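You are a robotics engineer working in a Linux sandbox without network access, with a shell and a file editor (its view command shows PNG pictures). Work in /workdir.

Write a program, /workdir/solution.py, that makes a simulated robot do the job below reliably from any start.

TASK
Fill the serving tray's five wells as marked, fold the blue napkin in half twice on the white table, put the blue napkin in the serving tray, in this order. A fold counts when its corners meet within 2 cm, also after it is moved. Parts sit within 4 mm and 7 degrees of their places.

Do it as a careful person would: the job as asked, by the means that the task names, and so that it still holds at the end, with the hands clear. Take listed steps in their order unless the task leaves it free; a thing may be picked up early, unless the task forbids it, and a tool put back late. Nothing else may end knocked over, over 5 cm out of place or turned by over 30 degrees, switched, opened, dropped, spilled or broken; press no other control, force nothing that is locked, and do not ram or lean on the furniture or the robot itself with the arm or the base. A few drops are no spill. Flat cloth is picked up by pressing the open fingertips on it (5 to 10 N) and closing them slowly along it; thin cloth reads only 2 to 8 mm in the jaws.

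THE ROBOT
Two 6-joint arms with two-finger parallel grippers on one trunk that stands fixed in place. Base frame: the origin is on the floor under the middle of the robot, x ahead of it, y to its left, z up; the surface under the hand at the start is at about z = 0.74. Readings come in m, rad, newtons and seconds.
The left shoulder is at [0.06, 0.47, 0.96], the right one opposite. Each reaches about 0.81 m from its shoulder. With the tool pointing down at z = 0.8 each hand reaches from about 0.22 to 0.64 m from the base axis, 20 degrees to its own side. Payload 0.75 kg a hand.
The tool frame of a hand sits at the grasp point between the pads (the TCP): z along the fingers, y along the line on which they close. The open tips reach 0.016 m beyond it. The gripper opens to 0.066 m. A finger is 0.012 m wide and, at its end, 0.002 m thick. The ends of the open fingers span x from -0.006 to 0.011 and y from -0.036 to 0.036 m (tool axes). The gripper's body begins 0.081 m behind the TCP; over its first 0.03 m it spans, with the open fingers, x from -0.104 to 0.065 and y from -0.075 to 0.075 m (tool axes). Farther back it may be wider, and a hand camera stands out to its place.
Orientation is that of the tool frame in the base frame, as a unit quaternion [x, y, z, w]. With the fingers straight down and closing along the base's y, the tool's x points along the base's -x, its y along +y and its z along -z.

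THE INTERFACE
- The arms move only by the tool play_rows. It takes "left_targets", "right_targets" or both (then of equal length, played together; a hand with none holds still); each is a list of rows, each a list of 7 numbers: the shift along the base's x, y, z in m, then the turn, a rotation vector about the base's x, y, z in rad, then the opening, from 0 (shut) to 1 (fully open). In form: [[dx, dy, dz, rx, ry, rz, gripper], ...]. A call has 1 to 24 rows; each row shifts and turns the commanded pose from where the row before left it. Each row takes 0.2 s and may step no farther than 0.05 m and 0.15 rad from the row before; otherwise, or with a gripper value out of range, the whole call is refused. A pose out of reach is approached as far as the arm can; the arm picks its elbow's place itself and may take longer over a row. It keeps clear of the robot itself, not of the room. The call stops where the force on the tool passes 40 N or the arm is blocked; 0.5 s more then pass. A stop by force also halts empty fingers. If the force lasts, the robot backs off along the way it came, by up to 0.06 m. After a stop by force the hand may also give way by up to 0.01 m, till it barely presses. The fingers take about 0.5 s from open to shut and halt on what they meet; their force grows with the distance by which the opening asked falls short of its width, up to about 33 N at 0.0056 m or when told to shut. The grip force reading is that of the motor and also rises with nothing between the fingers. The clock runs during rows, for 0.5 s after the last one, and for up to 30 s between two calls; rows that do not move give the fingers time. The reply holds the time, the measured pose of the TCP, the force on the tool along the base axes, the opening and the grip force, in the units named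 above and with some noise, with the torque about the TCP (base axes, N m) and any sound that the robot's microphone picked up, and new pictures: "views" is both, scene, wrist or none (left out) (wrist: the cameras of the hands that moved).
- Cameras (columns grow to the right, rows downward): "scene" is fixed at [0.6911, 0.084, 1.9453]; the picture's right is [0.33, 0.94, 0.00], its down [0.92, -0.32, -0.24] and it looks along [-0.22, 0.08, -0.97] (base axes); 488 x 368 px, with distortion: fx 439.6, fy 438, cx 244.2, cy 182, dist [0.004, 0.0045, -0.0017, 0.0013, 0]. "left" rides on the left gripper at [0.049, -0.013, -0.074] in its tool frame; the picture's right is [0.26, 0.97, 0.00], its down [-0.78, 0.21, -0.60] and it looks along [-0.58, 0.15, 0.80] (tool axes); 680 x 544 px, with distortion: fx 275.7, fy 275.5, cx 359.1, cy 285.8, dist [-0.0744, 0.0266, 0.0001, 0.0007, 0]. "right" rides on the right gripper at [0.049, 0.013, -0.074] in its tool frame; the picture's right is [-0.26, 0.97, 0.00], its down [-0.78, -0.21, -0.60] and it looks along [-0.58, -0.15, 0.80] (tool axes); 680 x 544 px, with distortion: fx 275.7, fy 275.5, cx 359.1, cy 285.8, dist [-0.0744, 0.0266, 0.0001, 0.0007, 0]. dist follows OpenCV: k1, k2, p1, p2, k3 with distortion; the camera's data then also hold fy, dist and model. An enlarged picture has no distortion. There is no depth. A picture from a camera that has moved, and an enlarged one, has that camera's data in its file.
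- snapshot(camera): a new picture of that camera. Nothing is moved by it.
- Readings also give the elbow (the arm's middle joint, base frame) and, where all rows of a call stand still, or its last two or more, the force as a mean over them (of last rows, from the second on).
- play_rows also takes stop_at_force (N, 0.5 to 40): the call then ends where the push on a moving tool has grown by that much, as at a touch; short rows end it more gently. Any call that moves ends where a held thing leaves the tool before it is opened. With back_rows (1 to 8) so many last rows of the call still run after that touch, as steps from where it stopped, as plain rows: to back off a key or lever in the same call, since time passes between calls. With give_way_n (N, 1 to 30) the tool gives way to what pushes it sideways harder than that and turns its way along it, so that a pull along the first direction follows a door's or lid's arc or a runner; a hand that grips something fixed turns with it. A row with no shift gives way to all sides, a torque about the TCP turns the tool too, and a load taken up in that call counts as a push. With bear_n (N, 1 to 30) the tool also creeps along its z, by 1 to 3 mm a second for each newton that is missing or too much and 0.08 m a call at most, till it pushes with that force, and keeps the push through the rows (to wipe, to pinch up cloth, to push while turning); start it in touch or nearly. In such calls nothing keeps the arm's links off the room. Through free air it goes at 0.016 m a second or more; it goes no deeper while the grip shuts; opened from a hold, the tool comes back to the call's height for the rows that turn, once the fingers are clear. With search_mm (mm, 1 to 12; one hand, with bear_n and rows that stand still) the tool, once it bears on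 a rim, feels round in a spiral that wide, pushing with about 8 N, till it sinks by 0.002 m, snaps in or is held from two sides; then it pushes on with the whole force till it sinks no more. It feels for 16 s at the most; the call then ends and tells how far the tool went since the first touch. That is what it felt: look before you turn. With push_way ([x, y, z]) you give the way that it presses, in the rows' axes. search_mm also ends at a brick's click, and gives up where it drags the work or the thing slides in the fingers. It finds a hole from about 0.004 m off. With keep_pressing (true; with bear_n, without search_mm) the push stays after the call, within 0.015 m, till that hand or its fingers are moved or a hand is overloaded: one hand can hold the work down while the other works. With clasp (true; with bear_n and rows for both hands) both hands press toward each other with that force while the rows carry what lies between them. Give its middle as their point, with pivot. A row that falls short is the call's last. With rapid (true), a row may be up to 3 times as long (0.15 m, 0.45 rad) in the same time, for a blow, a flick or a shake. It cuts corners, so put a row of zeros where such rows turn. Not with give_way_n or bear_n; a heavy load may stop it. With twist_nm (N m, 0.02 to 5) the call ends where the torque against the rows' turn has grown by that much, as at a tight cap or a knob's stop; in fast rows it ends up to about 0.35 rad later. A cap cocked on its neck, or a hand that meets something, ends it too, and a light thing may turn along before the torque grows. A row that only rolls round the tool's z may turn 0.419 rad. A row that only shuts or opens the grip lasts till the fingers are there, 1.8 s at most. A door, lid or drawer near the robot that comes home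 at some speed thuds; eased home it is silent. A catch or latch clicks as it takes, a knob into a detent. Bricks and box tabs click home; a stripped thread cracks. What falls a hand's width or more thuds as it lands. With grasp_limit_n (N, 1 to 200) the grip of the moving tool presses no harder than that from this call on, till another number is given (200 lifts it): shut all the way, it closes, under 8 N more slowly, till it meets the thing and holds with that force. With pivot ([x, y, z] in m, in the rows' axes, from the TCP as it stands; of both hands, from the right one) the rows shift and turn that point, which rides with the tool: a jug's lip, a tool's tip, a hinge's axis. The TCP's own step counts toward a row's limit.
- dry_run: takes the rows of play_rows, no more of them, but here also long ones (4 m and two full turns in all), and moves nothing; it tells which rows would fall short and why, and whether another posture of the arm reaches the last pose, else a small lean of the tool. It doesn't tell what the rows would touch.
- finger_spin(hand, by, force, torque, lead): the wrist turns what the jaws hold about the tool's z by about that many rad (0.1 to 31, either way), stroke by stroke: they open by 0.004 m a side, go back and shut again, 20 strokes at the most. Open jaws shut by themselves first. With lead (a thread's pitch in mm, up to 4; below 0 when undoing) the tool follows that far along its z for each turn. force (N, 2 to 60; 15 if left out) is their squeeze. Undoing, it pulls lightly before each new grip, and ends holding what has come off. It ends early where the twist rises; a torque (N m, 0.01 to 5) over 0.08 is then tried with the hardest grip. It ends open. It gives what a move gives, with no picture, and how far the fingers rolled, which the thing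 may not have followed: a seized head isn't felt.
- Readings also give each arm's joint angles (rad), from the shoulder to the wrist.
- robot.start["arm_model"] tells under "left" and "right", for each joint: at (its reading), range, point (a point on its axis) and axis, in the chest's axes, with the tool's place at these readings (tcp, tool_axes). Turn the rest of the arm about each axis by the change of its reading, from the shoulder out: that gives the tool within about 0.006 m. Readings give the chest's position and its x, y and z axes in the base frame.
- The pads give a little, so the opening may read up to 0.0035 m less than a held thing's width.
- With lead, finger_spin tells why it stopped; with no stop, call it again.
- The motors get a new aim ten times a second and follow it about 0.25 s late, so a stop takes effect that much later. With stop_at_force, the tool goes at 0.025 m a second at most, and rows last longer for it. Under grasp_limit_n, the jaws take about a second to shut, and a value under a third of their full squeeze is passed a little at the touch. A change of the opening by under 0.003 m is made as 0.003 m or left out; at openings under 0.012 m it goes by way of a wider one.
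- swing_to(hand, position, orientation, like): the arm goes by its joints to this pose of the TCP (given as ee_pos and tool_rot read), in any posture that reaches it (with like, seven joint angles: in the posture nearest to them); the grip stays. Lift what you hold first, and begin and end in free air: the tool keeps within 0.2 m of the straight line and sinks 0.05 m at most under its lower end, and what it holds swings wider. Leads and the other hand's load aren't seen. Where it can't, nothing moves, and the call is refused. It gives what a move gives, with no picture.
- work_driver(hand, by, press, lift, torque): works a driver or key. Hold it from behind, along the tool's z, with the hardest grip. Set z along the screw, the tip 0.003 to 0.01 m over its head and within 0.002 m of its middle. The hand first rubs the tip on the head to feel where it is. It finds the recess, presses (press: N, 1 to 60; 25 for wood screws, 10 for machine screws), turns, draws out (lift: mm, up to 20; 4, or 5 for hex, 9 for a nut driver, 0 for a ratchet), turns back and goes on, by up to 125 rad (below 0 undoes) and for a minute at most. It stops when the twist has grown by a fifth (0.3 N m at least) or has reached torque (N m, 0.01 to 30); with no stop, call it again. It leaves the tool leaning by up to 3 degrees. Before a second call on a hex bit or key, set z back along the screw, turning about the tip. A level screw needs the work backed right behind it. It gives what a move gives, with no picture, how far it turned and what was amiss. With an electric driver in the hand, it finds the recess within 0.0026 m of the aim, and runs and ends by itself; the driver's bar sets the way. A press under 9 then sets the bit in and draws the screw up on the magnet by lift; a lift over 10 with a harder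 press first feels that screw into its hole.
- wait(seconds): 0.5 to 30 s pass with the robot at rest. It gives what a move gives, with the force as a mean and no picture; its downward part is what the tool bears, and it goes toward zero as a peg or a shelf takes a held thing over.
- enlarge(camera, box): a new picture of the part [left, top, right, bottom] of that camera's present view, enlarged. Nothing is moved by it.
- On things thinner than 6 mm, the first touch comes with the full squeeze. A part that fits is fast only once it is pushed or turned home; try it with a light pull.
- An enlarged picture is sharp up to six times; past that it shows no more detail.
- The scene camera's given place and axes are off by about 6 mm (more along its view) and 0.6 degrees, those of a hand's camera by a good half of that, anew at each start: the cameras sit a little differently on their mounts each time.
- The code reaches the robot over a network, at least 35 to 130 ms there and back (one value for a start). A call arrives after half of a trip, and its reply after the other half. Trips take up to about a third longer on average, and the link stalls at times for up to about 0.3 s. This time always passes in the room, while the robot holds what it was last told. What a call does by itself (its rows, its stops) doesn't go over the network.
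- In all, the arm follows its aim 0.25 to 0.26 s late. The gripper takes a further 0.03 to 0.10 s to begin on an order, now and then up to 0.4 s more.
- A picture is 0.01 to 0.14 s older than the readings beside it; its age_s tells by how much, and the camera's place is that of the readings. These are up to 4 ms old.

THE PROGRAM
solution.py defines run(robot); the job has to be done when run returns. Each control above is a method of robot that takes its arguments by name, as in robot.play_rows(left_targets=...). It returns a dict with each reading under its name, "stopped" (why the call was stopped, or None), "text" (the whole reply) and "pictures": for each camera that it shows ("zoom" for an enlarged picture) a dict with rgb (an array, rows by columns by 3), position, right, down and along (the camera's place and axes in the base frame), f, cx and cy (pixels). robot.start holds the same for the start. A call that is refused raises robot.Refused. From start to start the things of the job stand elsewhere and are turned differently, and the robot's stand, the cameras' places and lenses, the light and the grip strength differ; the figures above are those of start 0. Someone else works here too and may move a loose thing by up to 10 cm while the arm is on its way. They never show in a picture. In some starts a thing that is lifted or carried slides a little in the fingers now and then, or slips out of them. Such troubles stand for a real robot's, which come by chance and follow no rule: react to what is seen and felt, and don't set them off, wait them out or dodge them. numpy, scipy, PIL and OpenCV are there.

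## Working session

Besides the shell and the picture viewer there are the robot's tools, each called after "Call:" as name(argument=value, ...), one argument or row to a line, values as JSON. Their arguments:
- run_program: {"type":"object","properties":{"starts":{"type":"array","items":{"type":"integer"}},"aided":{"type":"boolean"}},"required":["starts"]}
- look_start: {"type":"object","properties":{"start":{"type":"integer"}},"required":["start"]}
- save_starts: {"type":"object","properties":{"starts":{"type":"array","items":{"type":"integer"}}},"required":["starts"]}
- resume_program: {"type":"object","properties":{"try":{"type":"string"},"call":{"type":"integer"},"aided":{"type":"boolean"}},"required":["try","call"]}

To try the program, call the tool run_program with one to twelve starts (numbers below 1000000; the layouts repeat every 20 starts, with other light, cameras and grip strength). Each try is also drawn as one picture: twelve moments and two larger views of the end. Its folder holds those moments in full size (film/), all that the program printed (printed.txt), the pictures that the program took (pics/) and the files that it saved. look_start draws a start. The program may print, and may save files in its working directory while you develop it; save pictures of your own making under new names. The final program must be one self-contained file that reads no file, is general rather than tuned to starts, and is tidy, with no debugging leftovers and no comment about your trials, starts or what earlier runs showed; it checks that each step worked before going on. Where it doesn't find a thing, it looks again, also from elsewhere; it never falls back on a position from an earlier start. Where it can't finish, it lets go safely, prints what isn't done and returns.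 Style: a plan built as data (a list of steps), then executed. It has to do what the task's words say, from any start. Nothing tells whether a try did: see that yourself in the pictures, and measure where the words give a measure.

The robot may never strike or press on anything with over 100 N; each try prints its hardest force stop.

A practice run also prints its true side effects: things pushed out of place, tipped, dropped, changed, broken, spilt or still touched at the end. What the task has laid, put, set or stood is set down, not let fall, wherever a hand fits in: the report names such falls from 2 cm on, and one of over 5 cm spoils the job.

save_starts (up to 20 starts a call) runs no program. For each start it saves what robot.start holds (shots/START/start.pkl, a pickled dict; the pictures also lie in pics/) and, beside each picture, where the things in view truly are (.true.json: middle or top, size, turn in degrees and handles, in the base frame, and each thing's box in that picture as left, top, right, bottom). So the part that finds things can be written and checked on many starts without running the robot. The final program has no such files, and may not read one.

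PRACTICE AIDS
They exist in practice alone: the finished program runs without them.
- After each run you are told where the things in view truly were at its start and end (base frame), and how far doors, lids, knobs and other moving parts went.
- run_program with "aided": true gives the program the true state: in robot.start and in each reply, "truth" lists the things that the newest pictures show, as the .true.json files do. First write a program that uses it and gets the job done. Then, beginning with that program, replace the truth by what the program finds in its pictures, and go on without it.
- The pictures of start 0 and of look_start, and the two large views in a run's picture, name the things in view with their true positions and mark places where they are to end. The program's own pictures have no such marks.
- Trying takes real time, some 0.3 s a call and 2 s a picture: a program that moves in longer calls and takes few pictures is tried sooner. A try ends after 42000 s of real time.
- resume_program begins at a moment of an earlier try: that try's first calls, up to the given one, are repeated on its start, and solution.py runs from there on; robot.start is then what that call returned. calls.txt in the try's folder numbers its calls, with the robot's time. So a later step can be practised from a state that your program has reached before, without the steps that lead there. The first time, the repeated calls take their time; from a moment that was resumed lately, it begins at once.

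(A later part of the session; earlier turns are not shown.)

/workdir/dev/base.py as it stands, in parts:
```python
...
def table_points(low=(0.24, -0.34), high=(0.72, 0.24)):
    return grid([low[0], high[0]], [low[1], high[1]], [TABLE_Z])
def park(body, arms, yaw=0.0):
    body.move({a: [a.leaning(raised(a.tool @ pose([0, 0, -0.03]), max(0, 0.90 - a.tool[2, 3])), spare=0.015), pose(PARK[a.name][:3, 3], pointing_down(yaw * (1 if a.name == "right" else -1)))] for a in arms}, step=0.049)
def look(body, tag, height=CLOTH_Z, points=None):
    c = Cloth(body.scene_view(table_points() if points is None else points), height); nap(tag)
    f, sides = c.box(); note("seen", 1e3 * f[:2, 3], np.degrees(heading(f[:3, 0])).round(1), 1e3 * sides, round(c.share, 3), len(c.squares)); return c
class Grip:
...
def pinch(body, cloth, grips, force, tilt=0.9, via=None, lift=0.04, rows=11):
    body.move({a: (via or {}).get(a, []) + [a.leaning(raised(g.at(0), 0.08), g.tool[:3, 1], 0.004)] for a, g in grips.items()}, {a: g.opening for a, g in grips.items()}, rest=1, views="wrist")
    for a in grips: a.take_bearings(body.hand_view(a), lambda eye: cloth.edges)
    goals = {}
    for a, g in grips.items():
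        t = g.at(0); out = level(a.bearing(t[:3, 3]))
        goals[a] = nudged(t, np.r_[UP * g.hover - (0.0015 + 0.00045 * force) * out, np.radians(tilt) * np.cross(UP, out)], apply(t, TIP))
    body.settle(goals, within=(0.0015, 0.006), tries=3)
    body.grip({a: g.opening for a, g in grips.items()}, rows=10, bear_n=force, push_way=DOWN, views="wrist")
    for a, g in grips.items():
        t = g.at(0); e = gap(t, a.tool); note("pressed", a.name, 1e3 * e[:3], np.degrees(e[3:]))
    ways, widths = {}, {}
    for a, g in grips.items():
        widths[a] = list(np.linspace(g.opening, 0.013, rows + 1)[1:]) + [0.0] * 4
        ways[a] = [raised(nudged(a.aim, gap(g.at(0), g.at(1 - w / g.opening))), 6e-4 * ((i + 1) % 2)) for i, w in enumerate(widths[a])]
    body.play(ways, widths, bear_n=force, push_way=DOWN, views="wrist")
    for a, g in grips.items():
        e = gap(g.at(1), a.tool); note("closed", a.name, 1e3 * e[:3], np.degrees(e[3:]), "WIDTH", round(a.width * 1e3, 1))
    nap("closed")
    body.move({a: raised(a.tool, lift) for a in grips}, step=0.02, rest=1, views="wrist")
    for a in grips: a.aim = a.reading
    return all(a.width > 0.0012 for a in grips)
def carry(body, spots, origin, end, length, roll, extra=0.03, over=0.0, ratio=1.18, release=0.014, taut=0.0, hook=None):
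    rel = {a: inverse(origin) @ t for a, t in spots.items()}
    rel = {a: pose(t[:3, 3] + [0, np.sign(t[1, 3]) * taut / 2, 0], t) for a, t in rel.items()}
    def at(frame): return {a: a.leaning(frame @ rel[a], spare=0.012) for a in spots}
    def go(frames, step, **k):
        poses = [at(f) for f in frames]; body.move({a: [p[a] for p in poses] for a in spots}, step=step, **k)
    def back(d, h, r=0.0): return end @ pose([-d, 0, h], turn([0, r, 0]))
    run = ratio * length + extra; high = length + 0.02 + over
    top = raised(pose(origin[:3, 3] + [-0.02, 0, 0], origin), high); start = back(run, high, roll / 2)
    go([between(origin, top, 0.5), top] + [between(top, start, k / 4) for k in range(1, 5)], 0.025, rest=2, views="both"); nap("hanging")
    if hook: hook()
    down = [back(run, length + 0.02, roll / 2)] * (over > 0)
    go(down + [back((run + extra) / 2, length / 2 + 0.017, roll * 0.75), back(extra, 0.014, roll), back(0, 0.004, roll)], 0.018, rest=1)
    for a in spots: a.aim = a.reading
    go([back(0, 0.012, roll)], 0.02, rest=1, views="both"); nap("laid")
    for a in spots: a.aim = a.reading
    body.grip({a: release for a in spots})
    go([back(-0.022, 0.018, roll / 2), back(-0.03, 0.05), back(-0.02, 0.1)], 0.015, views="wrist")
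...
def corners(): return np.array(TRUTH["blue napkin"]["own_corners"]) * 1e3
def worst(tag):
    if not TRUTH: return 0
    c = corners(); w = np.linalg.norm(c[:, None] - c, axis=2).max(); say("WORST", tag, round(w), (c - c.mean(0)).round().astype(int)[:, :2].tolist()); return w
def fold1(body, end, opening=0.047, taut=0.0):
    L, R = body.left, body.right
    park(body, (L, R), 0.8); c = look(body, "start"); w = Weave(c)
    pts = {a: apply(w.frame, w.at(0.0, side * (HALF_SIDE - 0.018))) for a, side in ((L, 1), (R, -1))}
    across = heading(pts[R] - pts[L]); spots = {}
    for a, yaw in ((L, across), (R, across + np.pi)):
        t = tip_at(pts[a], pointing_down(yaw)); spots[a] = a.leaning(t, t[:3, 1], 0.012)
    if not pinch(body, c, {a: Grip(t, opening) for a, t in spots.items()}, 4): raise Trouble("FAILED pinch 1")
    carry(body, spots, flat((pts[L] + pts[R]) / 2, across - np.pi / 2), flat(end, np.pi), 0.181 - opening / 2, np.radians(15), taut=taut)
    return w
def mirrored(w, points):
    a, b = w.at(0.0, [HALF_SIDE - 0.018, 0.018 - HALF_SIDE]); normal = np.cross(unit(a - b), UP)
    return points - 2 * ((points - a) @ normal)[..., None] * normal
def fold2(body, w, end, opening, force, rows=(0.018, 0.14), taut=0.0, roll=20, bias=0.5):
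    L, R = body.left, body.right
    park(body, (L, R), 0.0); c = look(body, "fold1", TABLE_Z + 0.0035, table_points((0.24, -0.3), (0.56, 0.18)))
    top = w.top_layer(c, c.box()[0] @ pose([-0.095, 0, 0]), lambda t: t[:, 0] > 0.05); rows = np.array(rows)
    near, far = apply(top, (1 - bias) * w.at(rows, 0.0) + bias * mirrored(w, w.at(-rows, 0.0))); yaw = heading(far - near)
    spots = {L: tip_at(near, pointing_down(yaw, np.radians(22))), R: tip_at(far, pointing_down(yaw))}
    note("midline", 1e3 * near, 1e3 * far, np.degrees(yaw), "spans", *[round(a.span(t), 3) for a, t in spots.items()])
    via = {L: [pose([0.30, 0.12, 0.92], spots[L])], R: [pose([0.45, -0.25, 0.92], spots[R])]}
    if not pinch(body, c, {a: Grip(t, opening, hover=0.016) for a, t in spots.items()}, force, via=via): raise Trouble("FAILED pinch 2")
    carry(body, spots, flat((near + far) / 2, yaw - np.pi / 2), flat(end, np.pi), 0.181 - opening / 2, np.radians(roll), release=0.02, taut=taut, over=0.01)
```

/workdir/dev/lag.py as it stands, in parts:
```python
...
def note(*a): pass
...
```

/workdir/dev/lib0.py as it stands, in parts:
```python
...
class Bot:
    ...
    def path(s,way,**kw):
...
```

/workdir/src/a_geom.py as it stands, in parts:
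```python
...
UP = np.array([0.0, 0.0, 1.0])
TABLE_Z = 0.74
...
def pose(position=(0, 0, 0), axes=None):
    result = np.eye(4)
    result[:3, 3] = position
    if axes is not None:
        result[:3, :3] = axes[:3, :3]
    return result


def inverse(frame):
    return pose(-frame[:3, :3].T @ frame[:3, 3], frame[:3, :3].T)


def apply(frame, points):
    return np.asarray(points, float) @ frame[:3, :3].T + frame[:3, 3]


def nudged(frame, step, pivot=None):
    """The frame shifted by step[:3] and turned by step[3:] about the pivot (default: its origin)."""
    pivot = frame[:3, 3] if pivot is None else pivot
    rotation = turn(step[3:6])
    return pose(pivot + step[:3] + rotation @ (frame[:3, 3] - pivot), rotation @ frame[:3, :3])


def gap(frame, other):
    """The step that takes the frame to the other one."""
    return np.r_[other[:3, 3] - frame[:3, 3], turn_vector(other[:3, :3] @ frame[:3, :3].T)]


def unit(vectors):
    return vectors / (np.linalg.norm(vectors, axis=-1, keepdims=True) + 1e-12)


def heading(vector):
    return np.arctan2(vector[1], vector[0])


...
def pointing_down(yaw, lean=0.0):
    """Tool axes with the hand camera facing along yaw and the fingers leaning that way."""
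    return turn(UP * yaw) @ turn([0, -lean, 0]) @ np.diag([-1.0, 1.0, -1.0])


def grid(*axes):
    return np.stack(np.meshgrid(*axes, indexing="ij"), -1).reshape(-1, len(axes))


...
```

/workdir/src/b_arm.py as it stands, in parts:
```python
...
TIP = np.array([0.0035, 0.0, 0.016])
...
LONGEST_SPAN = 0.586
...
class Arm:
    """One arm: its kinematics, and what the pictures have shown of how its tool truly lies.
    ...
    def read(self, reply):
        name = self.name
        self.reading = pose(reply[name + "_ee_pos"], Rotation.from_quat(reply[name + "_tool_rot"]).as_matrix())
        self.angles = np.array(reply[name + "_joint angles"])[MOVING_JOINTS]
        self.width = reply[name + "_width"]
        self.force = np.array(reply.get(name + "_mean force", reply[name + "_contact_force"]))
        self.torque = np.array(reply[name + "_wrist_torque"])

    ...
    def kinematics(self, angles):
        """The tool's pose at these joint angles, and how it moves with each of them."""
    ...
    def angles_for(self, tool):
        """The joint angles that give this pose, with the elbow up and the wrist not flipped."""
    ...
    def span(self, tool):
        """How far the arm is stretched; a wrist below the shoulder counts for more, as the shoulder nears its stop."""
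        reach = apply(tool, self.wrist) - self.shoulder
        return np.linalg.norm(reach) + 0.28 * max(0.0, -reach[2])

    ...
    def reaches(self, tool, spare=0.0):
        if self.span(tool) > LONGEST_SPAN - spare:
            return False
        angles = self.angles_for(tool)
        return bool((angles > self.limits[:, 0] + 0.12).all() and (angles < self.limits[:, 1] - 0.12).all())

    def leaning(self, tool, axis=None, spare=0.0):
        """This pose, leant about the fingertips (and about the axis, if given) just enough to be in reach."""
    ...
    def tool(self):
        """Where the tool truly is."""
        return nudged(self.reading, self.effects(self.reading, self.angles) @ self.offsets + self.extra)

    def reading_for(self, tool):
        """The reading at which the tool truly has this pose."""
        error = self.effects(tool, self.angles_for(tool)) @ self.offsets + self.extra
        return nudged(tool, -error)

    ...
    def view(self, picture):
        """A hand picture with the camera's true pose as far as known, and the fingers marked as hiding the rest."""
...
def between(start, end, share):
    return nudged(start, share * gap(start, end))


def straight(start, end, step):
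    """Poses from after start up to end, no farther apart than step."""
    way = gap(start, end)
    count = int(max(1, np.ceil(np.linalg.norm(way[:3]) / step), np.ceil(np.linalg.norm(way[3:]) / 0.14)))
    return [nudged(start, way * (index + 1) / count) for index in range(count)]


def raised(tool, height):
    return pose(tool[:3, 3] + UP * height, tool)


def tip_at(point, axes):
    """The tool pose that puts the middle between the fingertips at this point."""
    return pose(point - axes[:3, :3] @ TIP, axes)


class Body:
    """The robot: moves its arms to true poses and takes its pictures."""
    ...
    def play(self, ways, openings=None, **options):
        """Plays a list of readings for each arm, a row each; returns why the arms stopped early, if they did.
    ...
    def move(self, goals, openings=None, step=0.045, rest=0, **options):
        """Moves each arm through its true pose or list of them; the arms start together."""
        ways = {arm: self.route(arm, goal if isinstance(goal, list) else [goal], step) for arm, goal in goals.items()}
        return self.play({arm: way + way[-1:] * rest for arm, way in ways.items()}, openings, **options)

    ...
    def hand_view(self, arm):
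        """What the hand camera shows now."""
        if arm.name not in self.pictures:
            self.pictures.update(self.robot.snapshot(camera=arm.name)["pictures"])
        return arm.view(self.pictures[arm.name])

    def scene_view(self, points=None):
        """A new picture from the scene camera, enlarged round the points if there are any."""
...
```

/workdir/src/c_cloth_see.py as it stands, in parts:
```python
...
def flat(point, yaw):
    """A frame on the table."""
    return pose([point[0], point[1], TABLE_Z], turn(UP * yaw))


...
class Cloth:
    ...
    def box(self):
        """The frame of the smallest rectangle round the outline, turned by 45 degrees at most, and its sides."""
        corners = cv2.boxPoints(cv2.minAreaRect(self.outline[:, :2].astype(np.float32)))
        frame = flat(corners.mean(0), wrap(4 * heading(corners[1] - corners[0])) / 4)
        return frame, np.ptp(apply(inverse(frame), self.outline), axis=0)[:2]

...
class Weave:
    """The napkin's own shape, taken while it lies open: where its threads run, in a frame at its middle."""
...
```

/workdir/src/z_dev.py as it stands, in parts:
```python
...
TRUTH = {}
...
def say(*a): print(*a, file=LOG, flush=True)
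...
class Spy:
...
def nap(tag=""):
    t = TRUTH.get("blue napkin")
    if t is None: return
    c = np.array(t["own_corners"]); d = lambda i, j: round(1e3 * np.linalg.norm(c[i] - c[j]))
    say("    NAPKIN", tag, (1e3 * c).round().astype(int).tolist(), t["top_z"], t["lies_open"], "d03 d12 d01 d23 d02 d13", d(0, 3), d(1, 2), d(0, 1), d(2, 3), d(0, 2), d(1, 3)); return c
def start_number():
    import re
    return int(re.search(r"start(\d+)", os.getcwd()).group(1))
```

```bash
cd /workdir && cat > dev/offl.py <<'E'
"""offline harness: loads src + extras, builds arms from a saved start"""
import sys, glob, types, pickle
sys.path.insert(0,'/workdir/dev')
def load(*extra):
    m=types.ModuleType('S'); 
    for f in sorted(glob.glob('/workdir/src/[a-z]_*.py'))+list(extra): exec(compile(open(f).read(),f,'exec'),m.__dict__)
    return m
def start(s): return pickle.load(open(f'/workdir/shots/{s}/start.pkl','rb'))
E
python3 - <<'E'
import sys; sys.path.insert(0,'/workdir/dev')
from offl import *; import numpy as np
S=load(); L=S.Arm('left',start(0)); R=S.Arm('right',start(0))
for yaw in range(-180,181,30):
    t=S.tip_at(np.array([0.45,0.08,0.745]),S.pointing_down(np.radians(yaw)))
    a=L.angles_for(t); print(yaw, np.degrees(a), L.reaches(t), 1e3*np.linalg.norm(S.gap(L.kinematics(a)[0],t)))
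print(np.degrees(L.limits))
print(start(0)['arm_model']['left'])
E
grep -h -o "out of reach.*" runs/*/log.txt | cut -c1-200 | sed 's/[0-9.]\+/N/g' | sort | uniq -c | sort -rn | head
```

```text
-180 [  45.2   54.    61.3   -0.    64.8 -134.8] True 3.5253487333765686e-07
-150 [  45.3   54.3   60.5   -0.    65.1 -104.7] True 4.344188174046755e-07
-120 [ 45.3  54.7  59.7  -0.   65.6 -74.7] True 5.546500988697787e-07
-90 [ 45.2  55.1  59.   -0.   66.  -44.8] True 6.872620837108478e-07
-60 [ 45.1  55.3  58.5  -0.   66.2 -15. ] True 7.786437367054387e-07
-30 [44.9 55.3 58.5  0.  66.2 14.8] True 7.783726078332365e-07
0 [44.7 55.1 59.   0.  66.  44.7] True 6.866133304668264e-07
30 [44.6 54.7 59.7  0.1 65.6 74.6] True 5.539441661141837e-07
60 [ 44.6  54.3  60.5   0.1  65.1 104.6] True 4.3387394231227935e-07
90 [ 44.7  54.   61.3   0.   64.8 134.7] True 3.522155655726427e-07
120 [ 44.9  53.8  61.7   0.   64.5 164.8] True 3.127034777618426e-07
150 [  45.1   53.8   61.7   -0.    64.5 -165. ] True 3.128065532405894e-07
180 [  45.2   54.    61.3   -0.    64.8 -134.8] True 3.525349286877998e-07
[[-175.  175.]
 [-104.   70.]
 [   2.  178.]
 [-175.  175.]
 [-105.  126.]
 [-175.  175.]]
{'at': [0.57229, -0.03683, 0.0, 1.85075, 0.00017, 1.34931, 0.5695], 'range': [[-3.05433, 3.05433], [-1.81514, 1.22173], [0.0, 0.0], [0.03491, 3.10669], [-3.05433, 3.05433], [-1.8326, 2.19911], [-3.05433, 3.05433]], 'point': [[0.06, 0.47, -0.048], [0.06, 0.47, 0.0], [0.06, 0.47, 0.0], [0.1007, 0.4438, 0.302], [0.2639, 0.3386, 0.2539], [0.3455, 0.2861, 0.2298], [0.3436, 0.2873, 0.1251]], 'axis': [[0.0, 0.0, -1.0], [0.5415, 0.8407, 0.0], [0.0, 0.0, 0.0], [0.5415, 0.8407, 0.0], [-0.816, 0.5256, 0.2407], [0.5415, 0.8407, -0.0001], [0.0182, -0.0116, 0.9998]], 'slides': [False, False, False, False, False, False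, False], 'tcp': [0.342, 0.2884, 0.0301], 'tool_axes': [[-0.9998, 0.0019, 0.0174], [0.0021, 0.9999, 0.0116], [-0.0174, 0.0116, -0.9998]]}
     34 out of reach, approached as far as the arm can: row N (row N: joint N at its end (N is at the shoulder); short by N m and N rad) 
      8 out of reach, approached as far as the arm can: row N (row N: the arm would meet the other arm; short by N m and N rad) 
      6 out of reach, approached as far as the arm can: row N (row N: the arm is stretched; short by N m and N rad) 
      1 out of reach, approached as far as the arm can: row N (row N: the arm would meet the robot's body; short by N m and N rad) 
      1 out of reach, approached as far as the arm can: row N (row N: the arm would meet the other arm; short by N m and N rad) right hand out of reach, approached as far as the arm can: row N (row N: th
      1 out of reach, approached as far as the arm can: row N (row N: the arm can't take that pose from this posture; short by N m and N rad) 
```

```bash
cd /workdir && grep -H "can't take\|robot's body" runs/*/log.txt | cut -c1-400; grep -l "other arm" runs/*/log.txt; grep -h "other arm" runs/01[23]*/log.txt | cut -c1-150; cat dev/e4.py | cut -c1-250 | head -60
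```

```text
runs/010_start19/log.txt:[2] t=5.8 (27) | l [ 527.9  204.7 1006. ] F[ 1.3 -0.7  1.8] T[9. 3. 8.] w65.9 left hand out of reach, approached as far as the arm can: row 8 (row 8: the arm can't take that pose from this posture; short by 0.005 m and 0.017 rad) 
runs/013_start4/log.txt:[14] t=39.3 (807) | l [283.  123.9 773. ] F[ 4.1 -6.2 -4.4] T[-10.  -4. -21.] w13.7 | r [ 288.6 -195.7  771.1] F[ 3.4  3.6 -1.6] T[6. 3. 6.] w13.7 right hand out of reach, approached as far as the arm can: row 2 (row 2: the arm would meet the robot's body; short by 0.005 m and 0.0 rad) 
runs/008_start0/log.txt
runs/014_start2/log.txt
runs/014_start4/log.txt
runs/014_start5/log.txt
runs/014_start7/log.txt
def trial(robot):
    s = start_number(); body = Body(Spy(robot)); L, R = body.left, body.right; rng = np.random.default_rng(s + 100)
    fold1(body, (0.31, -0.035), shift=(0, 0.002, -0.002)[s % 3])
    park(body, (L, R), 1.6); n = look(body, "fold1", TABLE_Z + 0.003)
    for k, (a, y) in enumerate(((R, -0.075), (L, 0.075), (R, -0.115), (L, 0.07), (R, -0.08))):
        i = s * 5 + k
        force, opening, rows = (3, 6, 10, 16)[i % 4], (0.052, 0.058, 0.065)[i % 3], (7, 17)[(i // 12 + i // 4) % 2]
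        inset, angle = rng.choice([0.010, 0.022]), rng.choice([0, 0, 0, 22]); y += rng.uniform(-0.005, 0.005)
        spot = edge_along(n, np.array([0.40, y, TABLE_Z + 0.003]), level(0)) - [inset, 0, 0]
        t = tip_at(spot, pointing_down(np.pi + np.radians(angle))); t = a.leaning(t, t[:3, 1], 0.012)
        side = 1 if a is L else -1
        via = [pose([0.42, 0.2 * side, 0.9], pointing_down(-2.4 * side))] if k < 2 else []
        body.move({a: via + [a.leaning(raised(t, 0.07))]}, {a: opening}, rest=1, views="wrist")
        if k < 2: a.take_bearings(body.hand_view(a), lambda eye: n.edges)
        out = level(a.bearing(t[:3, 3]))
        body.settle({a: nudged(t, np.r_[UP * 0.012 - 0.002 * out, np.radians(0.9) * np.cross(UP, out)], apply(t, TIP))}, within=(0.002, 0.007), tries=2)
        c0 = corners()
        body.grip({a: opening}, rows=9, bear_n=force, push_way=DOWN, views="wrist"); e = gap(t, a.tool)
        def work(widths, turned=None, **k):
            way = [raised(a.aim if turned is None else turned[j], 1e-4 * ((j + 1) % 2)) for j in range(len(widths))]
            body.play({a: way}, {a: list(widths)}, push_way=DOWN, views="wrist", **k)
        work(list(np.linspace(opening, 0.013, rows + 1)[1:]) + [0.0] * 4, bear_n=force); c1 = corners(); w1 = a.width; w2 = None
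        if w1 > 0.007:
            tip = apply(a.reading, TIP); trick = i % 2
            turned = [nudged(a.aim, np.r_[0, 0, 0, a.aim[:3, 0] * np.radians(min(j + 1, 4) * 7)] if trick else np.r_[0, 0, 0, UP * np.radians(min(j + 1, 4) * 7)], tip) for j in range(9)]
            work([0.017] * 5 + [0.0] * 4, turned, bear_n=3); w2 = (trick, round(1e3 * a.width, 1))
            low = nudged(a.tool, -gap(turned[0], turned[-1]) * 4 / 3, apply(a.tool, TIP))
        else: low = a.tool
        body.move({a: raised(low, 0.045)}, step=0.02, rest=2, views="wrist"); c2 = corners(); w3 = a.width; a.aim = a.reading
        body.move({a: raised(low, 0.004)}, step=0.02)
        body.grip({a: 0.0}, rows=6, bear_n=force, push_way=DOWN)
        work(list(np.linspace(0.013, opening, 8)) + [opening], bear_n=force)
        body.move({a: [raised(t, 0.04), a.leaning(raised(t, 0.09) @ pose([0, 0, 0]))] + [pose([0.42, 0.16 * side, 0.86], t)]}, views="wrist"); c3 = corners()
        d = lambda c: np.array([np.linalg.norm(c[0] - c[1]), np.linalg.norm(c[2] - c[3])])
        say("TRIAL", s, k, a.name[0], f"F{force} o{opening} r{rows} in{inset} a{angle} y{1e3*y:.0f} err", 1e3 * e[:3], np.degrees(e[3:]), "w", round(1e3 * w1, 1), w2, round(1e3 * w3, 1), "gather B,T", d(c0) - d(c1), "lift", d(c1) - d(c2), "left", d(c
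```

```bash
cd /workdir && python3 - <<'E'
import re
s=open('dev/base.py').read()
s=s.replace("""raised(nudged(a.aim, gap(g.at(0), g.at(1 - w / g.opening))), 6e-4 * ((i + 1) % 2)) for i""","""nudged(a.aim, gap(g.at(0), g.at(1 - w / g.opening))) @ pose([0.001 * ((i + 1) % 2), 0, 0]) for i""")
s=s.replace("release=0.014","release=0.02")
s=s.replace("def fold1(body, end, opening=0.047, taut=0.0):","def fold1(body, end, opening=0.047, taut=0.0, yaw1=0.0):")
s=s.replace("flat(end, np.pi), 0.181 - opening / 2, np.radians(15), taut=taut)","flat(end, np.pi + yaw1), 0.181 - opening / 2, np.radians(15), taut=taut)")
s=s.replace("""c = look(body, "start"); w = Weave(c)""","""c = look(body, "start"); w = Weave(c); map_truth(c)""")
s=s[:s.index("def mirrored")]
s+='''
SEEN = [np.eye(3)[:2]]
def corner_of(outline, frame, signs, reach=0.035):
    local = apply(inverse(frame), outline)[:, :2] * signs
    near = local[np.linalg.norm(local - local[local.sum(1).argmax()], axis=1) < reach]
    return apply(frame, np.r_[near.max(0) * signs, 0])
def map_truth(c):
    if not TRUTH: return
    f = c.box()[0]; seen = np.array([corner_of(c.outline, f, np.array(s), 0.01)[:2] for s in ((-1, 1), (-1, -1), (1, -1), (1, 1))])
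    SEEN[0] = cv2.estimateAffinePartial2D(corners()[:, :2] / 1e3, seen, method=cv2.LMEDS)[0]
    note("truth map residual", 1e3 * (seen_corners()[:, :2] - seen).ravel())
def seen_corners():
    c = corners() / 1e3; return np.c_[np.c_[c[:, :2], np.ones(4)] @ SEEN[0].T, c[:, 2]]
HAND_BOXES = np.array([[[-0.026, -0.076, -0.098], [0.026, 0.076, -0.068]], [[-0.106, -0.023, -0.135], [-0.03, 0.023, -0.092]], [[0.02, -0.03, -0.088], [0.066, 0.03, -0.062]],
                       [[-0.03, -0.03, -0.23], [0.03, 0.03, -0.098]], [[-0.027, -0.06, -0.068], [0.027, 0.06, -0.04]]])
HAND_POINTS = np.concatenate([grid(*np.linspace(low, high, 5).T) for low, high in HAND_BOXES])
def clearance(one, other):
    p = apply(inverse(one) @ other, HAND_POINTS)[:, None]
    return np.linalg.norm(np.maximum(np.maximum(HAND_BOXES[:, 0] - p, p - HAND_BOXES[:, 1]), 0), axis=2).min()
def keep(name, view):
    pickle.dump({k: (v.astype(np.uint8) if k == "rgb" else v) for k, v in view.__dict__.items() if k != "_blurred"}, open(f"{name}.pkl", "wb"))
'''
open('dev/base.py','w').write(s)
E
cat > dev/e6.py <<'E'
def corner_grip(arm, corner, along, side, kind, layers, facing, lean=0.0, sweep=0.0):
    """kind: 1 along the diagonal, 2 across the end edge, 3 across the diagonal; returns the grip and the held pose"""
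    diagonal = unit(along + side); tilt = np.array([1.0, 2.0]) * 1.5 * layers
    if kind == 1: inward, inner, opening = -diagonal, corner - 0.050 * diagonal, 0.058
    if kind == 2: inward, inner, opening = -along, corner - 0.040 * along - 0.017 * side, 0.050
    if kind == 4: inward = -unit(along + 0.45 * side); inner, opening = corner - 0.036 * along - 0.026 * side, 0.052
    if kind == 3: inward, inner, opening, tilt, sweep = unit(along - side), corner - 0.030 * diagonal, 0.065, 0 * tilt, 0
    middle = inner - inward * opening / 2 * (kind != 3)
    yaw = heading(inward) + np.pi / 2; yaw += np.pi * (np.cos(yaw - facing) < 0)
    t = tip_at(middle + UP * 0.0005 * layers, pointing_down(yaw, lean)); t = arm.leaning(t, t[:3, 1], 0.012)
    g = Grip(t, opening, inward, sweep, np.minimum(tilt, 10), hover=0.012 + 0.002 * layers)
    g.held = pose(t[:3, 3] + inner - middle, t); g.spread = -inward * (kind != 3)
    return g
def caught(grip_arm, which):
    tip = apply(grip_arm.tool, TIP); c = seen_corners()[which]
    note("corners from the tip", (1e3 * (c - tip)).round().astype(int).tolist(), "width", round(1e3 * grip_arm.width, 1))
    return bool((c[:, 2] > tip[2] - 0.028).all() and (np.linalg.norm(c - tip, axis=1) < 0.05).all())
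def let_go(body, grips, tools, opening=0.04):
    shares = np.linspace(0, 1, 6)[1:]
    ways = {a: [nudged(a.aim, np.r_[g.spread * s * opening / 2, 0, 0, 0]) @ pose([0.001 * (i % 2), 0, 0]) for i, s in enumerate(shares)] for a, g in grips.items()}
    body.play(ways, {a: list(np.linspace(0.014, opening, 5)) for a in grips}, views="wrist"); nap("opened")
    body.move({a: [raised(a.tool, 0.02), a.leaning(raised(a.tool, 0.09))] for a in grips}, step=0.02)
def approach(body, nears, goals):
    """comes to the goals without turning back, making up for the lag seen on the way"""
    body.move(nears, step=0.02, rest=1)
    ways = {}
    for a, goal in goals.items():
        lag = gap(a.reading, a.aim); note("lag", a.name, 1e3 * lag[:3], np.degrees(lag[3:]))
        ways[a] = straight(a.aim, nudged(a.reading_for(goal), lag), 0.012); ways[a] += ways[a][-1:]
    body.play(ways, views="wrist")
    for a, goal in goals.items(): e = gap(goal, a.tool); note("arrived", a.name, 1e3 * e[:3], np.degrees(e[3:]))
def plan2(L, R, outline, frame, kind, rkind, sweep):
    along, across = frame[:3, 1], frame[:3, 0]
    far, near = corner_of(outline, frame, np.array([1, 1])), corner_of(outline, frame, np.array([-1, 1]))
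    grips = {L: corner_grip(L, far, along, across, kind, 2, heading(across) + {1: -0.8, 2: 0, 3: -2.4}[kind], sweep=sweep),
             R: corner_grip(R, near, along, -across, rkind, 3, heading(across), np.radians(20), sweep=sweep)}
    origin = flat((far + near) / 2, heading(far - near) + np.pi / 2)
    return grips, origin, far
def zway(origin, end, inset=0.04):
    free = 0.362 - inset
    def back(x, h): return end @ pose([x + inset, 0, h])
    top = back(0.015, free + 0.025)
    up = [origin @ pose([-0.015, 0, 0.06]), raised(between(origin @ pose([-0.1, 0, 0]), flat(top[:3, 3], heading(top[:3, 0])), 0.15), 0.2), raised(between(origin @ pose([-0.1, 0, 0]), flat(top[:3, 3], heading(top[:3, 0])), 0.5), free + 0.01), top]
    down = [back(0.0, free + 0.005), back(-0.11, 0.235), back(-0.215, 0.148)]
    over = [back(-0.17, 0.135), back(-0.125, 0.118), back(-0.085, 0.085)]
    return up, down, over
def trial(robot):
    s = start_number(); body = Body(Spy(robot)); L, R = body.left, body.right
    kind, force, rkind, sweep, last = 1 + s % 3, (5, 9)[s % 2], (2, 4)[s // 2 % 2], 0.6 * (s // 4 % 2), 1 + (s + s // 3) % 3
    say("VARIANT", kind, force, rkind, sweep, last)
    way = [L.aim] + [pose([0.45, 0.2, 0.95], pointing_down(np.radians(y))) for y in (0, 45, 75, 90, 105, 120, 130)]
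    note(robot.dry_run(left_targets=[np.r_[gap(p, q), 1].tolist() for p, q in zip(way, way[1:])])["text"][-300:])
    fold1(body, (0.335, -0.085), yaw1=np.radians(12))
    for attempt in range(3):
        park(body, (L, R), 0.0); c = look(body, "fold1", TABLE_Z + 0.0035, table_points((0.24, -0.32), (0.6, 0.2)))
        grips, origin, far = plan2(L, R, c.outline, c.box()[0], kind, rkind, sweep)
        note("corner", 1e3 * far, "truth", (1e3 * seen_corners()[[0, 3], :2]).ravel(), "clear", round(1e3 * clearance(grips[L].at(0), grips[R].at(0))))
        via = {L: [pose([0.48, 0.25, 0.92], grips[L].tool)], R: [pose([0.30, -0.2, 0.92], grips[R].tool)]}
        pinch(body, c, grips, force, via=via, lift=0.06); nap("lifted")
        good = caught(L, [0, 3]) and R.width > 0.0012; say("PINCH2", kind, force, sweep, good, "right", rkind, round(1e3 * R.width, 1))
        if good: break
        body.move({a: raised(g.held, 0.004) for a, g in grips.items()}, step=0.02); let_go(body, grips, None); kind = kind % 3 + 1
    else: return
    rel = {a: inverse(origin) @ g.held for a, g in grips.items()}
    end = flat((0.315, 0.0), np.radians(172))
    def at(frame): return {a: a.leaning(frame @ rel[a], spare=0.012) for a in rel}
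    def go(frames, step, **k):
        poses = [at(f) for f in frames]; body.move({a: [p[a] for p in poses] for a in rel}, step=step, **k)
    up, down, over = zway(origin, end)
    go(up[1:], 0.03, rest=2, views="both"); nap("hanging")
    go(down, 0.02, views="wrist"); nap("half laid")
    go(over, 0.02, rest=1, views="both"); nap("over")
    for a in rel: keep("over_" + a.name, body.hand_view(a))
    keep("over_scene", body.scene_view(table_points((0.24, -0.16), (0.56, 0.16))))
    target = apply(end, np.r_[(apply(inverse(end), seen_corners()[[1, 2]])[:, :2] * [1, -1]).max(0) * [1, -1], 0])
    own = apply(end @ inverse(origin), far); note("target", 1e3 * target, "nominal", 1e3 * own, "tools", *[1e3 * a.tool[:3, 3] for a in rel])
    end = pose(end[:3, 3] + target - own, end)
    approach(body, at(end @ pose([-0.015, 0, 0.045])), at(raised(end, 0.012))); nap("laid")
    for a in rel: keep("laid_" + a.name, body.hand_view(a))
    for a, g in grips.items(): g.spread = (end @ inverse(origin))[:3, :3] @ g.spread
    let_go(body, grips, None)
    for attempt in range(3):
        park(body, (L, R) if attempt == 0 else (L,), 0.0); c = look(body, "fold2", TABLE_Z + 0.006, table_points((0.26, -0.16), (0.58, 0.16)))
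        if worst("fold2") > 45: return
        frame = c.box()[0]; corner = corner_of(c.outline, frame, np.array([-1, 1]))
        g = corner_grip(L, corner, -frame[:3, 0], frame[:3, 1], last, 4, np.radians({1: 45, 2: -90, 3: -45}[last]), sweep=sweep)
        pinch(body, c, {L: g}, force, lift=0.06); nap("lifted")
        good = caught(L, [0, 1, 2, 3]); say("PINCH4", last, force, sweep, good)
        if good: break
        body.move({L: raised(g.held, 0.008)}, step=0.02); let_go(body, {L: g}, None); last = last % 3 + 1
    else: return
    origin = flat(corner, heading(frame[:3, 1] - frame[:3, 0])); rel = {L: inverse(origin) @ g.held}; end = flat((0.29, 0.05), np.pi)
    body.move({R: tip_at(np.array([0.44, -0.3, 0.87]), pointing_down(np.radians(80), np.radians(15)))})
    go([origin @ pose([-0.06, 0, 0.15]), origin @ pose([-0.12, 0, 0.25]), end @ pose([-0.24, 0, 0.25])], 0.03, rest=2, views="both"); nap("hanging"); body.hand_view(R)
    go([end @ pose([-0.235, 0, 0.22]), end @ pose([-0.11, 0, 0.115]), end @ pose([-0.02, 0, 0.02]), end @ pose([0, 0, 0.008])], 0.02, rest=1, views="both"); nap("laid")
    g.spread = (end @ inverse(origin))[:3, :3] @ g.spread; let_go(body, {L: g}, None)
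    park(body, (L,)); look(body, "moved", TABLE_Z + 0.007, table_points((0.24, -0.12), (0.62, 0.24))); worst("moved")
E
cat > dev/t6.py <<'E'
import sys; sys.path.insert(0,'/workdir/dev')
from offl import *; import numpy as np
S=load('/workdir/dev/base.py','/workdir/dev/e6.py'); L=S.Arm('left',start(0)); R=S.Arm('right',start(0))
th=np.radians(12); F=S.flat((0.335,-0.085),th)@S.pose([0.07,0,0])
out=S.apply(F,S.grid([-0.09,0.09],[-0.185,0.185],[0])); print(out)
for kind in (1,2,3):
  for rk in (2,4):
    g,origin,far=S.plan2(L,R,out,F,kind,rk,0.6)
    print(kind,rk,'clear',[round(1e3*S.clearance(g[L].at(x),g[R].at(x))) for x in (0,1)],[round(1e3*a.span(g[a].at(0))) for a in (L,R)],[round(np.degrees(np.arccos(-g[a].tool[2,2]))) for a in (L,R)], [round(1e3*S.apply(g[a].at(0),S.HAND_POINTS)[:,0].min()) for a in (L,R)])
    end=S.flat((0.315,0),np.radians(172)); up,down,over=S.zway(origin,end)
    rel={a:S.inverse(origin)@g[a].held for a in g}
    for f in up+down+over+[S.raised(end,0.012)]:
        p={a:a.leaning(f@rel[a],spare=0.012) for a in rel}
        if rk==2: print('    ',1e3*p[L][:3,3],1e3*p[R][:3,3],'clear',round(1e3*S.clearance(p[L],p[R])),'lean',[round(np.degrees(np.arccos(-p[a][2,2]))) for a in (L,R)],[a.reaches(p[a]) for a in p],[np.degrees(a.angles_for(p[a])[3:]).round() for a in p])
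E
python3 dev/t6.py
```

```text
[[ 0.4 -0.3  0.7]
 [ 0.3  0.1  0.7]
 [ 0.5 -0.2  0.7]
 [ 0.5  0.1  0.7]]
1 2 clear [36, 32] [526, 580] [0, 20] [375, 180]
     [431.9  70.7 817. ] [302.9  41.1 817.7] clear 22 lean [0, 20] [True, True] [array([ 0., 71., 14.]), array([-20.,  56.,  68.])]
     [431.3   2.5 957.2] [312.9 -53.8 957.7] clear 18 lean [17, 20] [True, True] [array([ 0., 73., 29.]), array([-15.,  60.,  48.])]
     [ 386.5   30.7 1088.7] [ 301.1  -72.1 1089.7] clear 15 lean [20, 20] [True, True] [array([ 0., 85., 55.]), array([-5., 76., 14.])]
     [ 305.2   60.2 1103.9] [ 289.7  -72.4 1104.7] clear 19 lean [5, 20] [True, True] [array([  0., 102.,  96.]), array([  9.,  80., -26.])]
     [ 320.2   57.8 1083.9] [ 304.5  -74.5 1084.7] clear 21 lean [4, 20] [True, True] [array([  0., 101.,  95.]), array([  9.,  77., -28.])]
     [427.8  43.9 991.8] [413.5 -89.8 992.7] clear 16 lean [11, 20] [True, True] [array([ 0., 83., 86.]), array([ 14.,  68., -43.])]
     [528.8  31.6 903.8] [ 517.4 -104.4  905.7] clear 24 lean [25, 20] [True, True] [array([ 0., 59., 80.]), array([ 16.,  67., -53.])]
     [486.4  36.1 891.6] [472.9 -98.1 892.7] clear 16 lean [14, 20] [True, True] [array([ 0., 69., 82.]), array([ 16.,  59., -52.])]
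     [443.8  40.3 875. ] [428.3 -91.8 875.7] clear 21 lean [4, 20] [True, True] [array([ 0., 79., 85.]), array([ 17.,  51., -50.])]
     [405.  45. 842.] [388.7 -86.3 842.7] clear 22 lean [0, 20] [True, True] [array([ 0., 74., 88.]), array([ 18.,  42., -49.])]
     [360.4  51.3 769. ] [344.1 -80.  769.7] clear 22 lean [0, 20] [True, True] [array([ 0., 59., 91.]), array([ 23.,  28., -51.])]
1 4 clear [43, 37] [526, 555] [0, 20] [375, 179]
2 2 clear [39, 38] [516, 580] [0, 20] [371, 180]
     [451.3  72.6 817. ] [302.9  41.1 817.7] clear 40 lean [0, 20] [True, True] [array([ 0., 73., 57.]), array([-20.,  56.,  68.])]
     [449.7   8.2 956.5] [312.9 -53.8 957.7] clear 38 lean [18, 20] [True, True] [array([ 0., 71., 72.]), array([-15.,  60.,  48.])]
     [ 401.2   43.1 1087.8] [ 301.1  -72.1 1089.7] clear 37 lean [20, 20] [True, True] [array([ 0., 84., 98.]), array([-5., 76., 14.])]
     [ 310.5   78.2 1103.9] [ 289.7  -72.4 1104.7] clear 39 lean [2, 20] [True, True] [array([  0., 106., 139.]), array([  9.,  80., -26.])]
     [ 325.6   75.9 1084. ] [ 304.5  -74.5 1084.7] clear 39 lean [1, 20] [True, True] [array([  0., 105., 138.]), array([  9.,  77., -28.])]
     [433.1  62.1 991.5] [413.5 -89.8 992.7] clear 39 lean [8, 20] [True, True] [array([  0.,  86., 129.]), array([ 14.,  68., -43.])]
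     [534.1  49.8 903.1] [ 517.4 -104.4  905.7] clear 47 lean [22, 20] [True, True] [array([  0.,  61., 123.]), array([ 16.,  67., -53.])]
     [491.7  54.3 891.3] [472.9 -98.1 892.7] clear 40 lean [11, 20] [True, True] [array([  0.,  72., 126.]), array([ 16.,  59., -52.])]
     [449.2  58.6 875. ] [428.3 -91.8 875.7] clear 39 lean [1, 20] [True, True] [array([  0.,  81., 129.]), array([ 17.,  51., -50.])]
     [409.8  63.9 842. ] [388.7 -86.3 842.7] clear 40 lean [0, 20] [True, True] [array([  0.,  72., 131.]), array([ 18.,  42., -49.])]
     [365.3  70.2 769. ] [344.1 -80.  769.7] clear 40 lean [0, 20] [True, True] [array([  0.,  57., 135.]), array([ 23.,  28., -51.])]
2 4 clear [43, 44] [516, 555] [0, 20] [371, 179]
3 2 clear [24, 20] [527, 580] [0, 20] [357, 180]
     [437.9  86.5 817. ] [302.9  41.1 817.7] clear 1 lean [0, 20] [True, True] [array([ -0.,  69., -78.]), array([-20.,  56.,  68.])]
     [434.9  18.4 956.9] [312.9 -53.8 957.7] clear 0 lean [14, 20] [True, True] [array([ -0.,  76., -62.]), array([-15.,  60.,  48.])]
     [ 382.9   46.2 1089.1] [ 301.1  -72.1 1089.7] clear 0 lean [17, 20] [True, True] [array([ -0.,  88., -35.]), array([-5., 76., 14.])]
     [ 293.1   70.3 1104.1] [ 289.7  -72.4 1104.7] clear 1 lean [1, 20] [True, True] [array([  0., 107.,   7.]), array([  9.,  80., -26.])]
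     [ 308.1   67.9 1084. ] [ 304.5  -74.5 1084.7] clear 1 lean [0, 20] [True, True] [array([  0., 105.,   5.]), array([  9.,  77., -28.])]
     [415.8  54.  992.3] [413.5 -89.8 992.7] clear 0 lean [6, 20] [True, True] [array([-0., 89., -4.]), array([ 14.,  68., -43.])]
     [516.8  41.9 905.2] [ 517.4 -104.4  905.7] clear 9 lean [20, 20] [True, True] [array([ -0.,  64., -10.]), array([ 16.,  67., -53.])]
     [474.5  46.2 892.4] [472.9 -98.1 892.7] clear 0 lean [10, 20] [True, True] [array([-0., 74., -7.]), array([ 16.,  59., -52.])]
     [431.9  50.5 875. ] [428.3 -91.8 875.7] clear 1 lean [0, 20] [True, True] [array([ 0., 82., -5.]), array([ 17.,  51., -50.])]
     [392.2  56.1 842. ] [388.7 -86.3 842.7] clear 1 lean [0, 20] [True, True] [array([ 0., 71., -2.]), array([ 18.,  42., -49.])]
     [347.7  62.4 769. ] [344.1 -80.  769.7] clear 1 lean [0, 20] [True, True] [array([ 0., 56.,  2.]), array([ 23.,  28., -51.])]
3 4 clear [26, 21] [527, 555] [0, 20] [357, 179]
```

```bash
cd /workdir && grep -H -B1 "other arm" runs/008_start0/log.txt runs/014_start[257]/log.txt | sed 's/F\[[^]]*\] T\[[^]]*\]//g' | cut -c1-330; grep -h midline runs/014_start*/log.txt
```

```text
runs/008_start0/log.txt-    span 0.5311788581730469 0.0
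runs/008_start0/log.txt:[30] t=90.4 (1988) | l [426.8 161.5 874.5]  w41.8 left hand out of reach, approached as far as the arm can: row 11 (row 11: the arm would meet the other arm; short by 0.014 m and 0.0 rad) 
runs/008_start0/log.txt-    bearings left 34 0.37 0.9 [-1.5 -0.4  0.1  0.8  3.3 -0.7]
runs/008_start0/log.txt:[31] t=91.7 (1996) | l [427.5 162.6 873.1]  w46.0 left hand out of reach, approached as far as the arm can: row 1 (row 1: the arm would meet the other arm; short by 0.036 m and 0.035 rad) 
runs/008_start0/log.txt-    settle left [  -1.6  -75.5 -100.8] [-1.6  2.7 -0.9]
runs/008_start0/log.txt:[32] t=92.5 (2000) | l [427.5 162.5 872.8]  w46.0 left hand out of reach, approached as far as the arm can: row 1 (row 1: the arm would meet the other arm; short by 0.036 m and 0.035 rad) 
runs/008_start0/log.txt-    settle left [  -1.6  -75.4 -100.5] [-1.6  2.7 -0.9]
runs/008_start0/log.txt:[33] t=93.3 (2005) | l [427.6 162.5 872.6]  w46.0 left hand out of reach, approached as far as the arm can: row 1 (row 1: the arm would meet the other arm; short by 0.037 m and 0.035 rad) 
--
runs/014_start2/log.txt-    NAPKIN hanging [[554, 92, 741], [458, 40, 741], [587, -69, 761], [583, -64, 787]] 0.951 0.12 d03 d12 d01 d23 d02 d13 165 170 109 27 166 169
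runs/014_start2/log.txt:[25] t=72.8 (1797) | l [480.5  60.4 861.4]  w2.1 | r [476.5 -60.4 853.9]  w2.1 left hand out of reach, approached as far as the arm can: row 8 (row 8: the arm would meet the other arm; short by 0.01 m and 0.0 rad) 
--
runs/014_start5/log.txt-    NAPKIN hanging [[575, -104, 760], [572, -89, 764], [558, -99, 777], [577, -104, 778]] 0.956 0.07 d03 d12 d01 d23 d02 d13 18 22 16 20 25 21
runs/014_start5/log.txt:[24] t=72.7 (1836) | l [476.7  61.7 856.6]  w3.0 | r [479.3 -63.2 860.8]  w2.7 left hand out of reach, approached as far as the arm can: row 8 (row 8: the arm would meet the other arm; short by 0.007 m and 0.0 rad) 
--
runs/014_start7/log.txt-    NAPKIN hanging [[546, 130, 741], [555, 5, 741], [581, -77, 769], [581, -74, 771]] 0.958 0.12 d03 d12 d01 d23 d02 d13 209 90 125 4 212 88
runs/014_start7/log.txt:[26] t=75.4 (1822) | l [484.2  58.7 863. ]  w1.6 | r [487.1 -59.7 863.6]  w1.6 left hand out of reach, approached as far as the arm can: row 8 (row 8: the arm would meet the other arm; short by 0.01 m and 0.0 rad) right hand out of reach, approached as far as the arm can: row 8 (row 8: the arm would meet 
    midline [281.1 -85.3 743.5] [ 400.8 -112.5  743.5] -12.807391008199323 spans 0.562 0.496
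    midline [319.6 -63.7 743.5] [442.1 -59.2 743.5] 2.0733976461179884 spans 0.571 0.564
    midline [312.9 -67.  743.5] [435.8 -63.6 743.5] 1.5973512893762036 spans 0.571 0.556
    midline [323.5 -64.5 743.5] [444.  -60.  743.5] 2.179575221563946 spans 0.573 0.565
    midline [322.2 -63.2 743.5] [445.  -60.8 743.5] 1.115925754650017 spans 0.57 0.564
    midline [321.2 -63.7 743.5] [443.  -58.9 743.5] 2.2253554423642536 spans 0.572 0.565
    midline [325.9 -64.5 743.5] [448.4 -60.8 743.5] 1.7353417587084208 spans 0.573 0.567
    midline [322.9 -60.8 743.5] [445.5 -56.1 743.5] 2.164364121907043 spans 0.569 0.569
    midline [323.4 -64.8 743.5] [445.9 -59.3 743.5] 2.574963497505132 spans 0.574 0.566
    midline [320.2 -62.  743.5] [441.9 -56.9 743.5] 2.430606595372193 spans 0.57 0.565
```

```bash
cd /workdir && python3 - <<'E'
s=open('dev/e6.py').read()
s=s.replace("{1: -0.8, 2: 0, 3: -2.4}[kind], sweep=sweep)","{1: -0.8, 2: 0, 3: -2.4}[kind], np.radians({1: -10, 2: -8, 3: 22}[kind]), sweep=sweep)")
s=s.replace("np.radians(20), sweep=sweep)}","np.radians(24), sweep=sweep)}")
s=s.replace("def zway(","""def apart(tools, least=0.05):
    tools = {a: a.leaning(t, spare=0.012) for a, t in tools.items()}
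    for _ in range(15):
        if len(tools) < 2 or clearance(*tools.values()) > least: break
        tips = [apply(t, TIP) for t in tools.values()]; axis = unit(np.cross(UP, tips[0] - tips[1]))
        for (a, t), tip, way in zip(list(tools.items()), tips, (1, -1)):
            option = nudged(t, np.r_[0, 0, 0, axis * way * 0.03], tip)
            if a.span(option) < LONGEST_SPAN - 0.008 and option[2, 2] < -0.8: tools[a] = option
    return tools
def zway(""")
s=s.replace("def at(frame): return {a: a.leaning(frame @ rel[a], spare=0.012) for a in rel}","def at(frame): return apart({a: frame @ rel[a] for a in rel})")
s=s.replace("fold1(body, (0.335, -0.085), yaw1=np.radians(12))","fold1(body, (0.36, -0.095), yaw1=np.radians(10))")
s=s.replace("end = flat((0.315, 0.0), np.radians(172))","end = flat((0.315, 0.0), np.radians(178))")
open('dev/e6.py','w').write(s)
s=open('dev/t6.py').read()
s=s.replace("th=np.radians(12); F=S.flat((0.335,-0.085),th)","th=np.radians(10); F=S.flat((0.36,-0.095),th)").replace("p={a:a.leaning(f@rel[a],spare=0.012) for a in rel}","p=S.apart({a:f@rel[a] for a in rel})").replace("172","178").replace("if rk==2","if rk==4")
open('dev/t6.py','w').write(s)
E
python3 dev/t6.py | sed 's/array//g'
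```

```text
[[ 0.4 -0.3  0.7]
 [ 0.3  0.1  0.7]
 [ 0.5 -0.2  0.7]
 [ 0.5  0.1  0.7]]
1 2 clear [48, 40] [571, 578] [3, 24] [411, 197]
1 4 clear [52, 45] [571, 549] [3, 24] [411, 196]
     [462.5  57.7 817. ] [336.7  35.6 816.6] clear 44 lean [2, 35] [True, True] [([ 2., 77.,  9.]), ([-42.,  35.,  65.])]
     [455.3  -7.5 956.8] [339.6 -59.7 956.6] clear 39 lean [22, 35] [True, True] [([ 6., 69., 25.]), ([-23.,  34.,  29.])]
     [ 401.5   27.3 1087.2] [ 319.5  -75.8 1088.7] clear 58 lean [29, 34] [True, True] [([15., 76., 52.]), ([  9.,  57., -23.])]
     [ 300.    61.1 1103.1] [ 295.   -68.3 1104.1] clear 53 lean [12, 30] [True, True] [([  7.,  93., 100.]), ([ 26.,  80., -65.])]
     [ 315.2   60.1 1083.2] [ 310.   -68.8 1084.1] clear 51 lean [11, 30] [True, True] [([ 7., 93., 99.]), ([ 27.,  77., -68.])]
     [424.1  57.3 991. ] [419.9 -72.6 992.1] clear 54 lean [15, 30] [True, True] [([ 9., 78., 87.]), ([ 29.,  75., -81.])]
     [526.3  54.3 903.8] [522.9 -76.5 905. ] clear 55 lean [21, 30] [True, True] [([ 6., 62., 81.]), ([ 28.,  70., -89.])]
     [483.4  55.6 890.8] [479.9 -74.7 892.1] clear 52 lean [17, 30] [True, True] [([10., 65., 81.]), ([ 31.,  70., -89.])]
     [440.3  55.8 874.1] [434.9 -73.6 874.9] clear 54 lean [11, 32] [True, True] [([10., 71., 84.]), ([ 35.,  60., -93.])]
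     [400.5  57.1 841.1] [394.9 -72.2 841.9] clear 54 lean [11, 32] [True, True] [([10., 61., 85.]), ([ 39.,  51., -98.])]
     [355.5  58.7 768.1] [349.9 -70.6 768.9] clear 54 lean [11, 32] [True, True] [([12., 47., 86.]), ([  50.,   39., -109.])]
2 2 clear [51, 51] [565, 578] [6, 24] [413, 197]
2 4 clear [54, 54] [565, 549] [6, 24] [413, 196]
     [482.2  60.5 816.7] [338.5  35.9 817.2] clear 52 lean [8, 29] [True, True] [([ 7., 74., 50.]), ([-28.,  38.,  51.])]
     [474.6  -1.5 955.4] [341.3 -59.  957.2] clear 51 lean [25, 29] [True, True] [([11., 67., 64.]), ([-12.,  42.,  19.])]
     [ 415.6   39.2 1086.7] [ 320.7  -74.4 1089.3] clear 57 lean [25, 27] [True, True] [([11., 80., 95.]), ([  8.,  67., -22.])]
     [ 302.8   79.6 1103.2] [ 295.   -67.3 1104.3] clear 53 lean [10, 27] [True, True] [([  6.,  95., 144.]), ([ 23.,  83., -62.])]
     [ 317.8   79.1 1083.2] [ 310.   -67.8 1084.3] clear 53 lean [10, 27] [True, True] [([  6.,  92., 143.]), ([ 24.,  81., -65.])]
     [427.7  75.3 991.2] [419.9 -71.7 992.3] clear 53 lean [10, 27] [True, True] [([  7.,  86., 132.]), ([ 26.,  78., -78.])]
     [530.   72.9 903.4] [523.  -76.  905.2] clear 67 lean [18, 28] [True, True] [([  6.,  67., 124.]), ([ 26.,  71., -88.])]
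     [487.1  73.7 891. ] [479.9 -73.8 892.3] clear 55 lean [12, 27] [True, True] [([  8.,  73., 126.]), ([ 27.,  73., -85.])]
     [442.7  74.7 874.2] [434.9 -72.2 875.3] clear 53 lean [10, 27] [True, True] [([  8.,  68., 129.]), ([ 29.,  63., -87.])]
     [402.7  76.1 841.2] [394.9 -70.8 842.3] clear 53 lean [10, 27] [True, True] [([  8.,  58., 130.]), ([ 32.,  54., -90.])]
     [357.8  77.7 768.2] [349.9 -69.2 769.3] clear 53 lean [10, 27] [True, True] [([ 10.,  44., 132.]), ([ 39.,  40., -97.])]
3 2 clear [34, 32] [557, 578] [22, 24] [408, 197]
3 4 clear [54, 50] [557, 549] [22, 24] [408, 196]
     [473.8  78.3 816.9] [337.2  35.3 816.7] clear 53 lean [26, 34] [True, True] [([ 26.,  80., -96.]), ([-39.,  34.,  62.])]
     [462.7  12.  956.5] [339.7 -60.  956.5] clear 47 lean [30, 36] [True, True] [([ 27.,  74., -78.]), ([-21.,  33.,  28.])]
     [ 399.1   44.5 1088.5] [ 320.   -75.6 1088.9] clear 58 lean [30, 32] [True, True] [([ 23.,  80., -42.]), ([ 10.,  59., -23.])]
     [ 281.6   74.3 1103.6] [ 295.2  -68.7 1103.9] clear 57 lean [29, 32] [True, True] [([-3., 64., 16.]), ([ 28.,  79., -66.])]
     [ 296.6   73.8 1083.6] [ 310.2  -69.2 1083.9] clear 57 lean [29, 32] [True, True] [([-2., 61., 14.]), ([ 29.,  77., -69.])]
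     [406.5  70.  991.6] [420.1 -73.1 991.9] clear 57 lean [29, 32] [True, True] [([ 6., 49., -2.]), ([ 32.,  74., -82.])]
     [511.5  64.9 905. ] [523.  -77.  904.9] clear 55 lean [25, 32] [True, True] [([ 6., 52., -9.]), ([ 30.,  69., -91.])]
     [466.5  67.9 891.6] [480.1 -75.2 891.9] clear 57 lean [29, 32] [True, True] [([ 12.,  38., -11.]), ([ 33.,  70., -90.])]
     [421.5  69.4 874.6] [435.1 -73.6 874.9] clear 57 lean [29, 32] [True, True] [([10., 31., -8.]), ([ 36.,  61., -93.])]
     [381.5  70.8 841.6] [395.1 -72.2 841.9] clear 57 lean [29, 32] [True, True] [([ 9., 22., -4.]), ([ 39.,  52., -97.])]
     [336.5  72.4 768.6] [350.2 -70.6 768.9] clear 57 lean [29, 32] [True, True] [([9., 8., 1.]), ([  49.,   40., -108.])]
```

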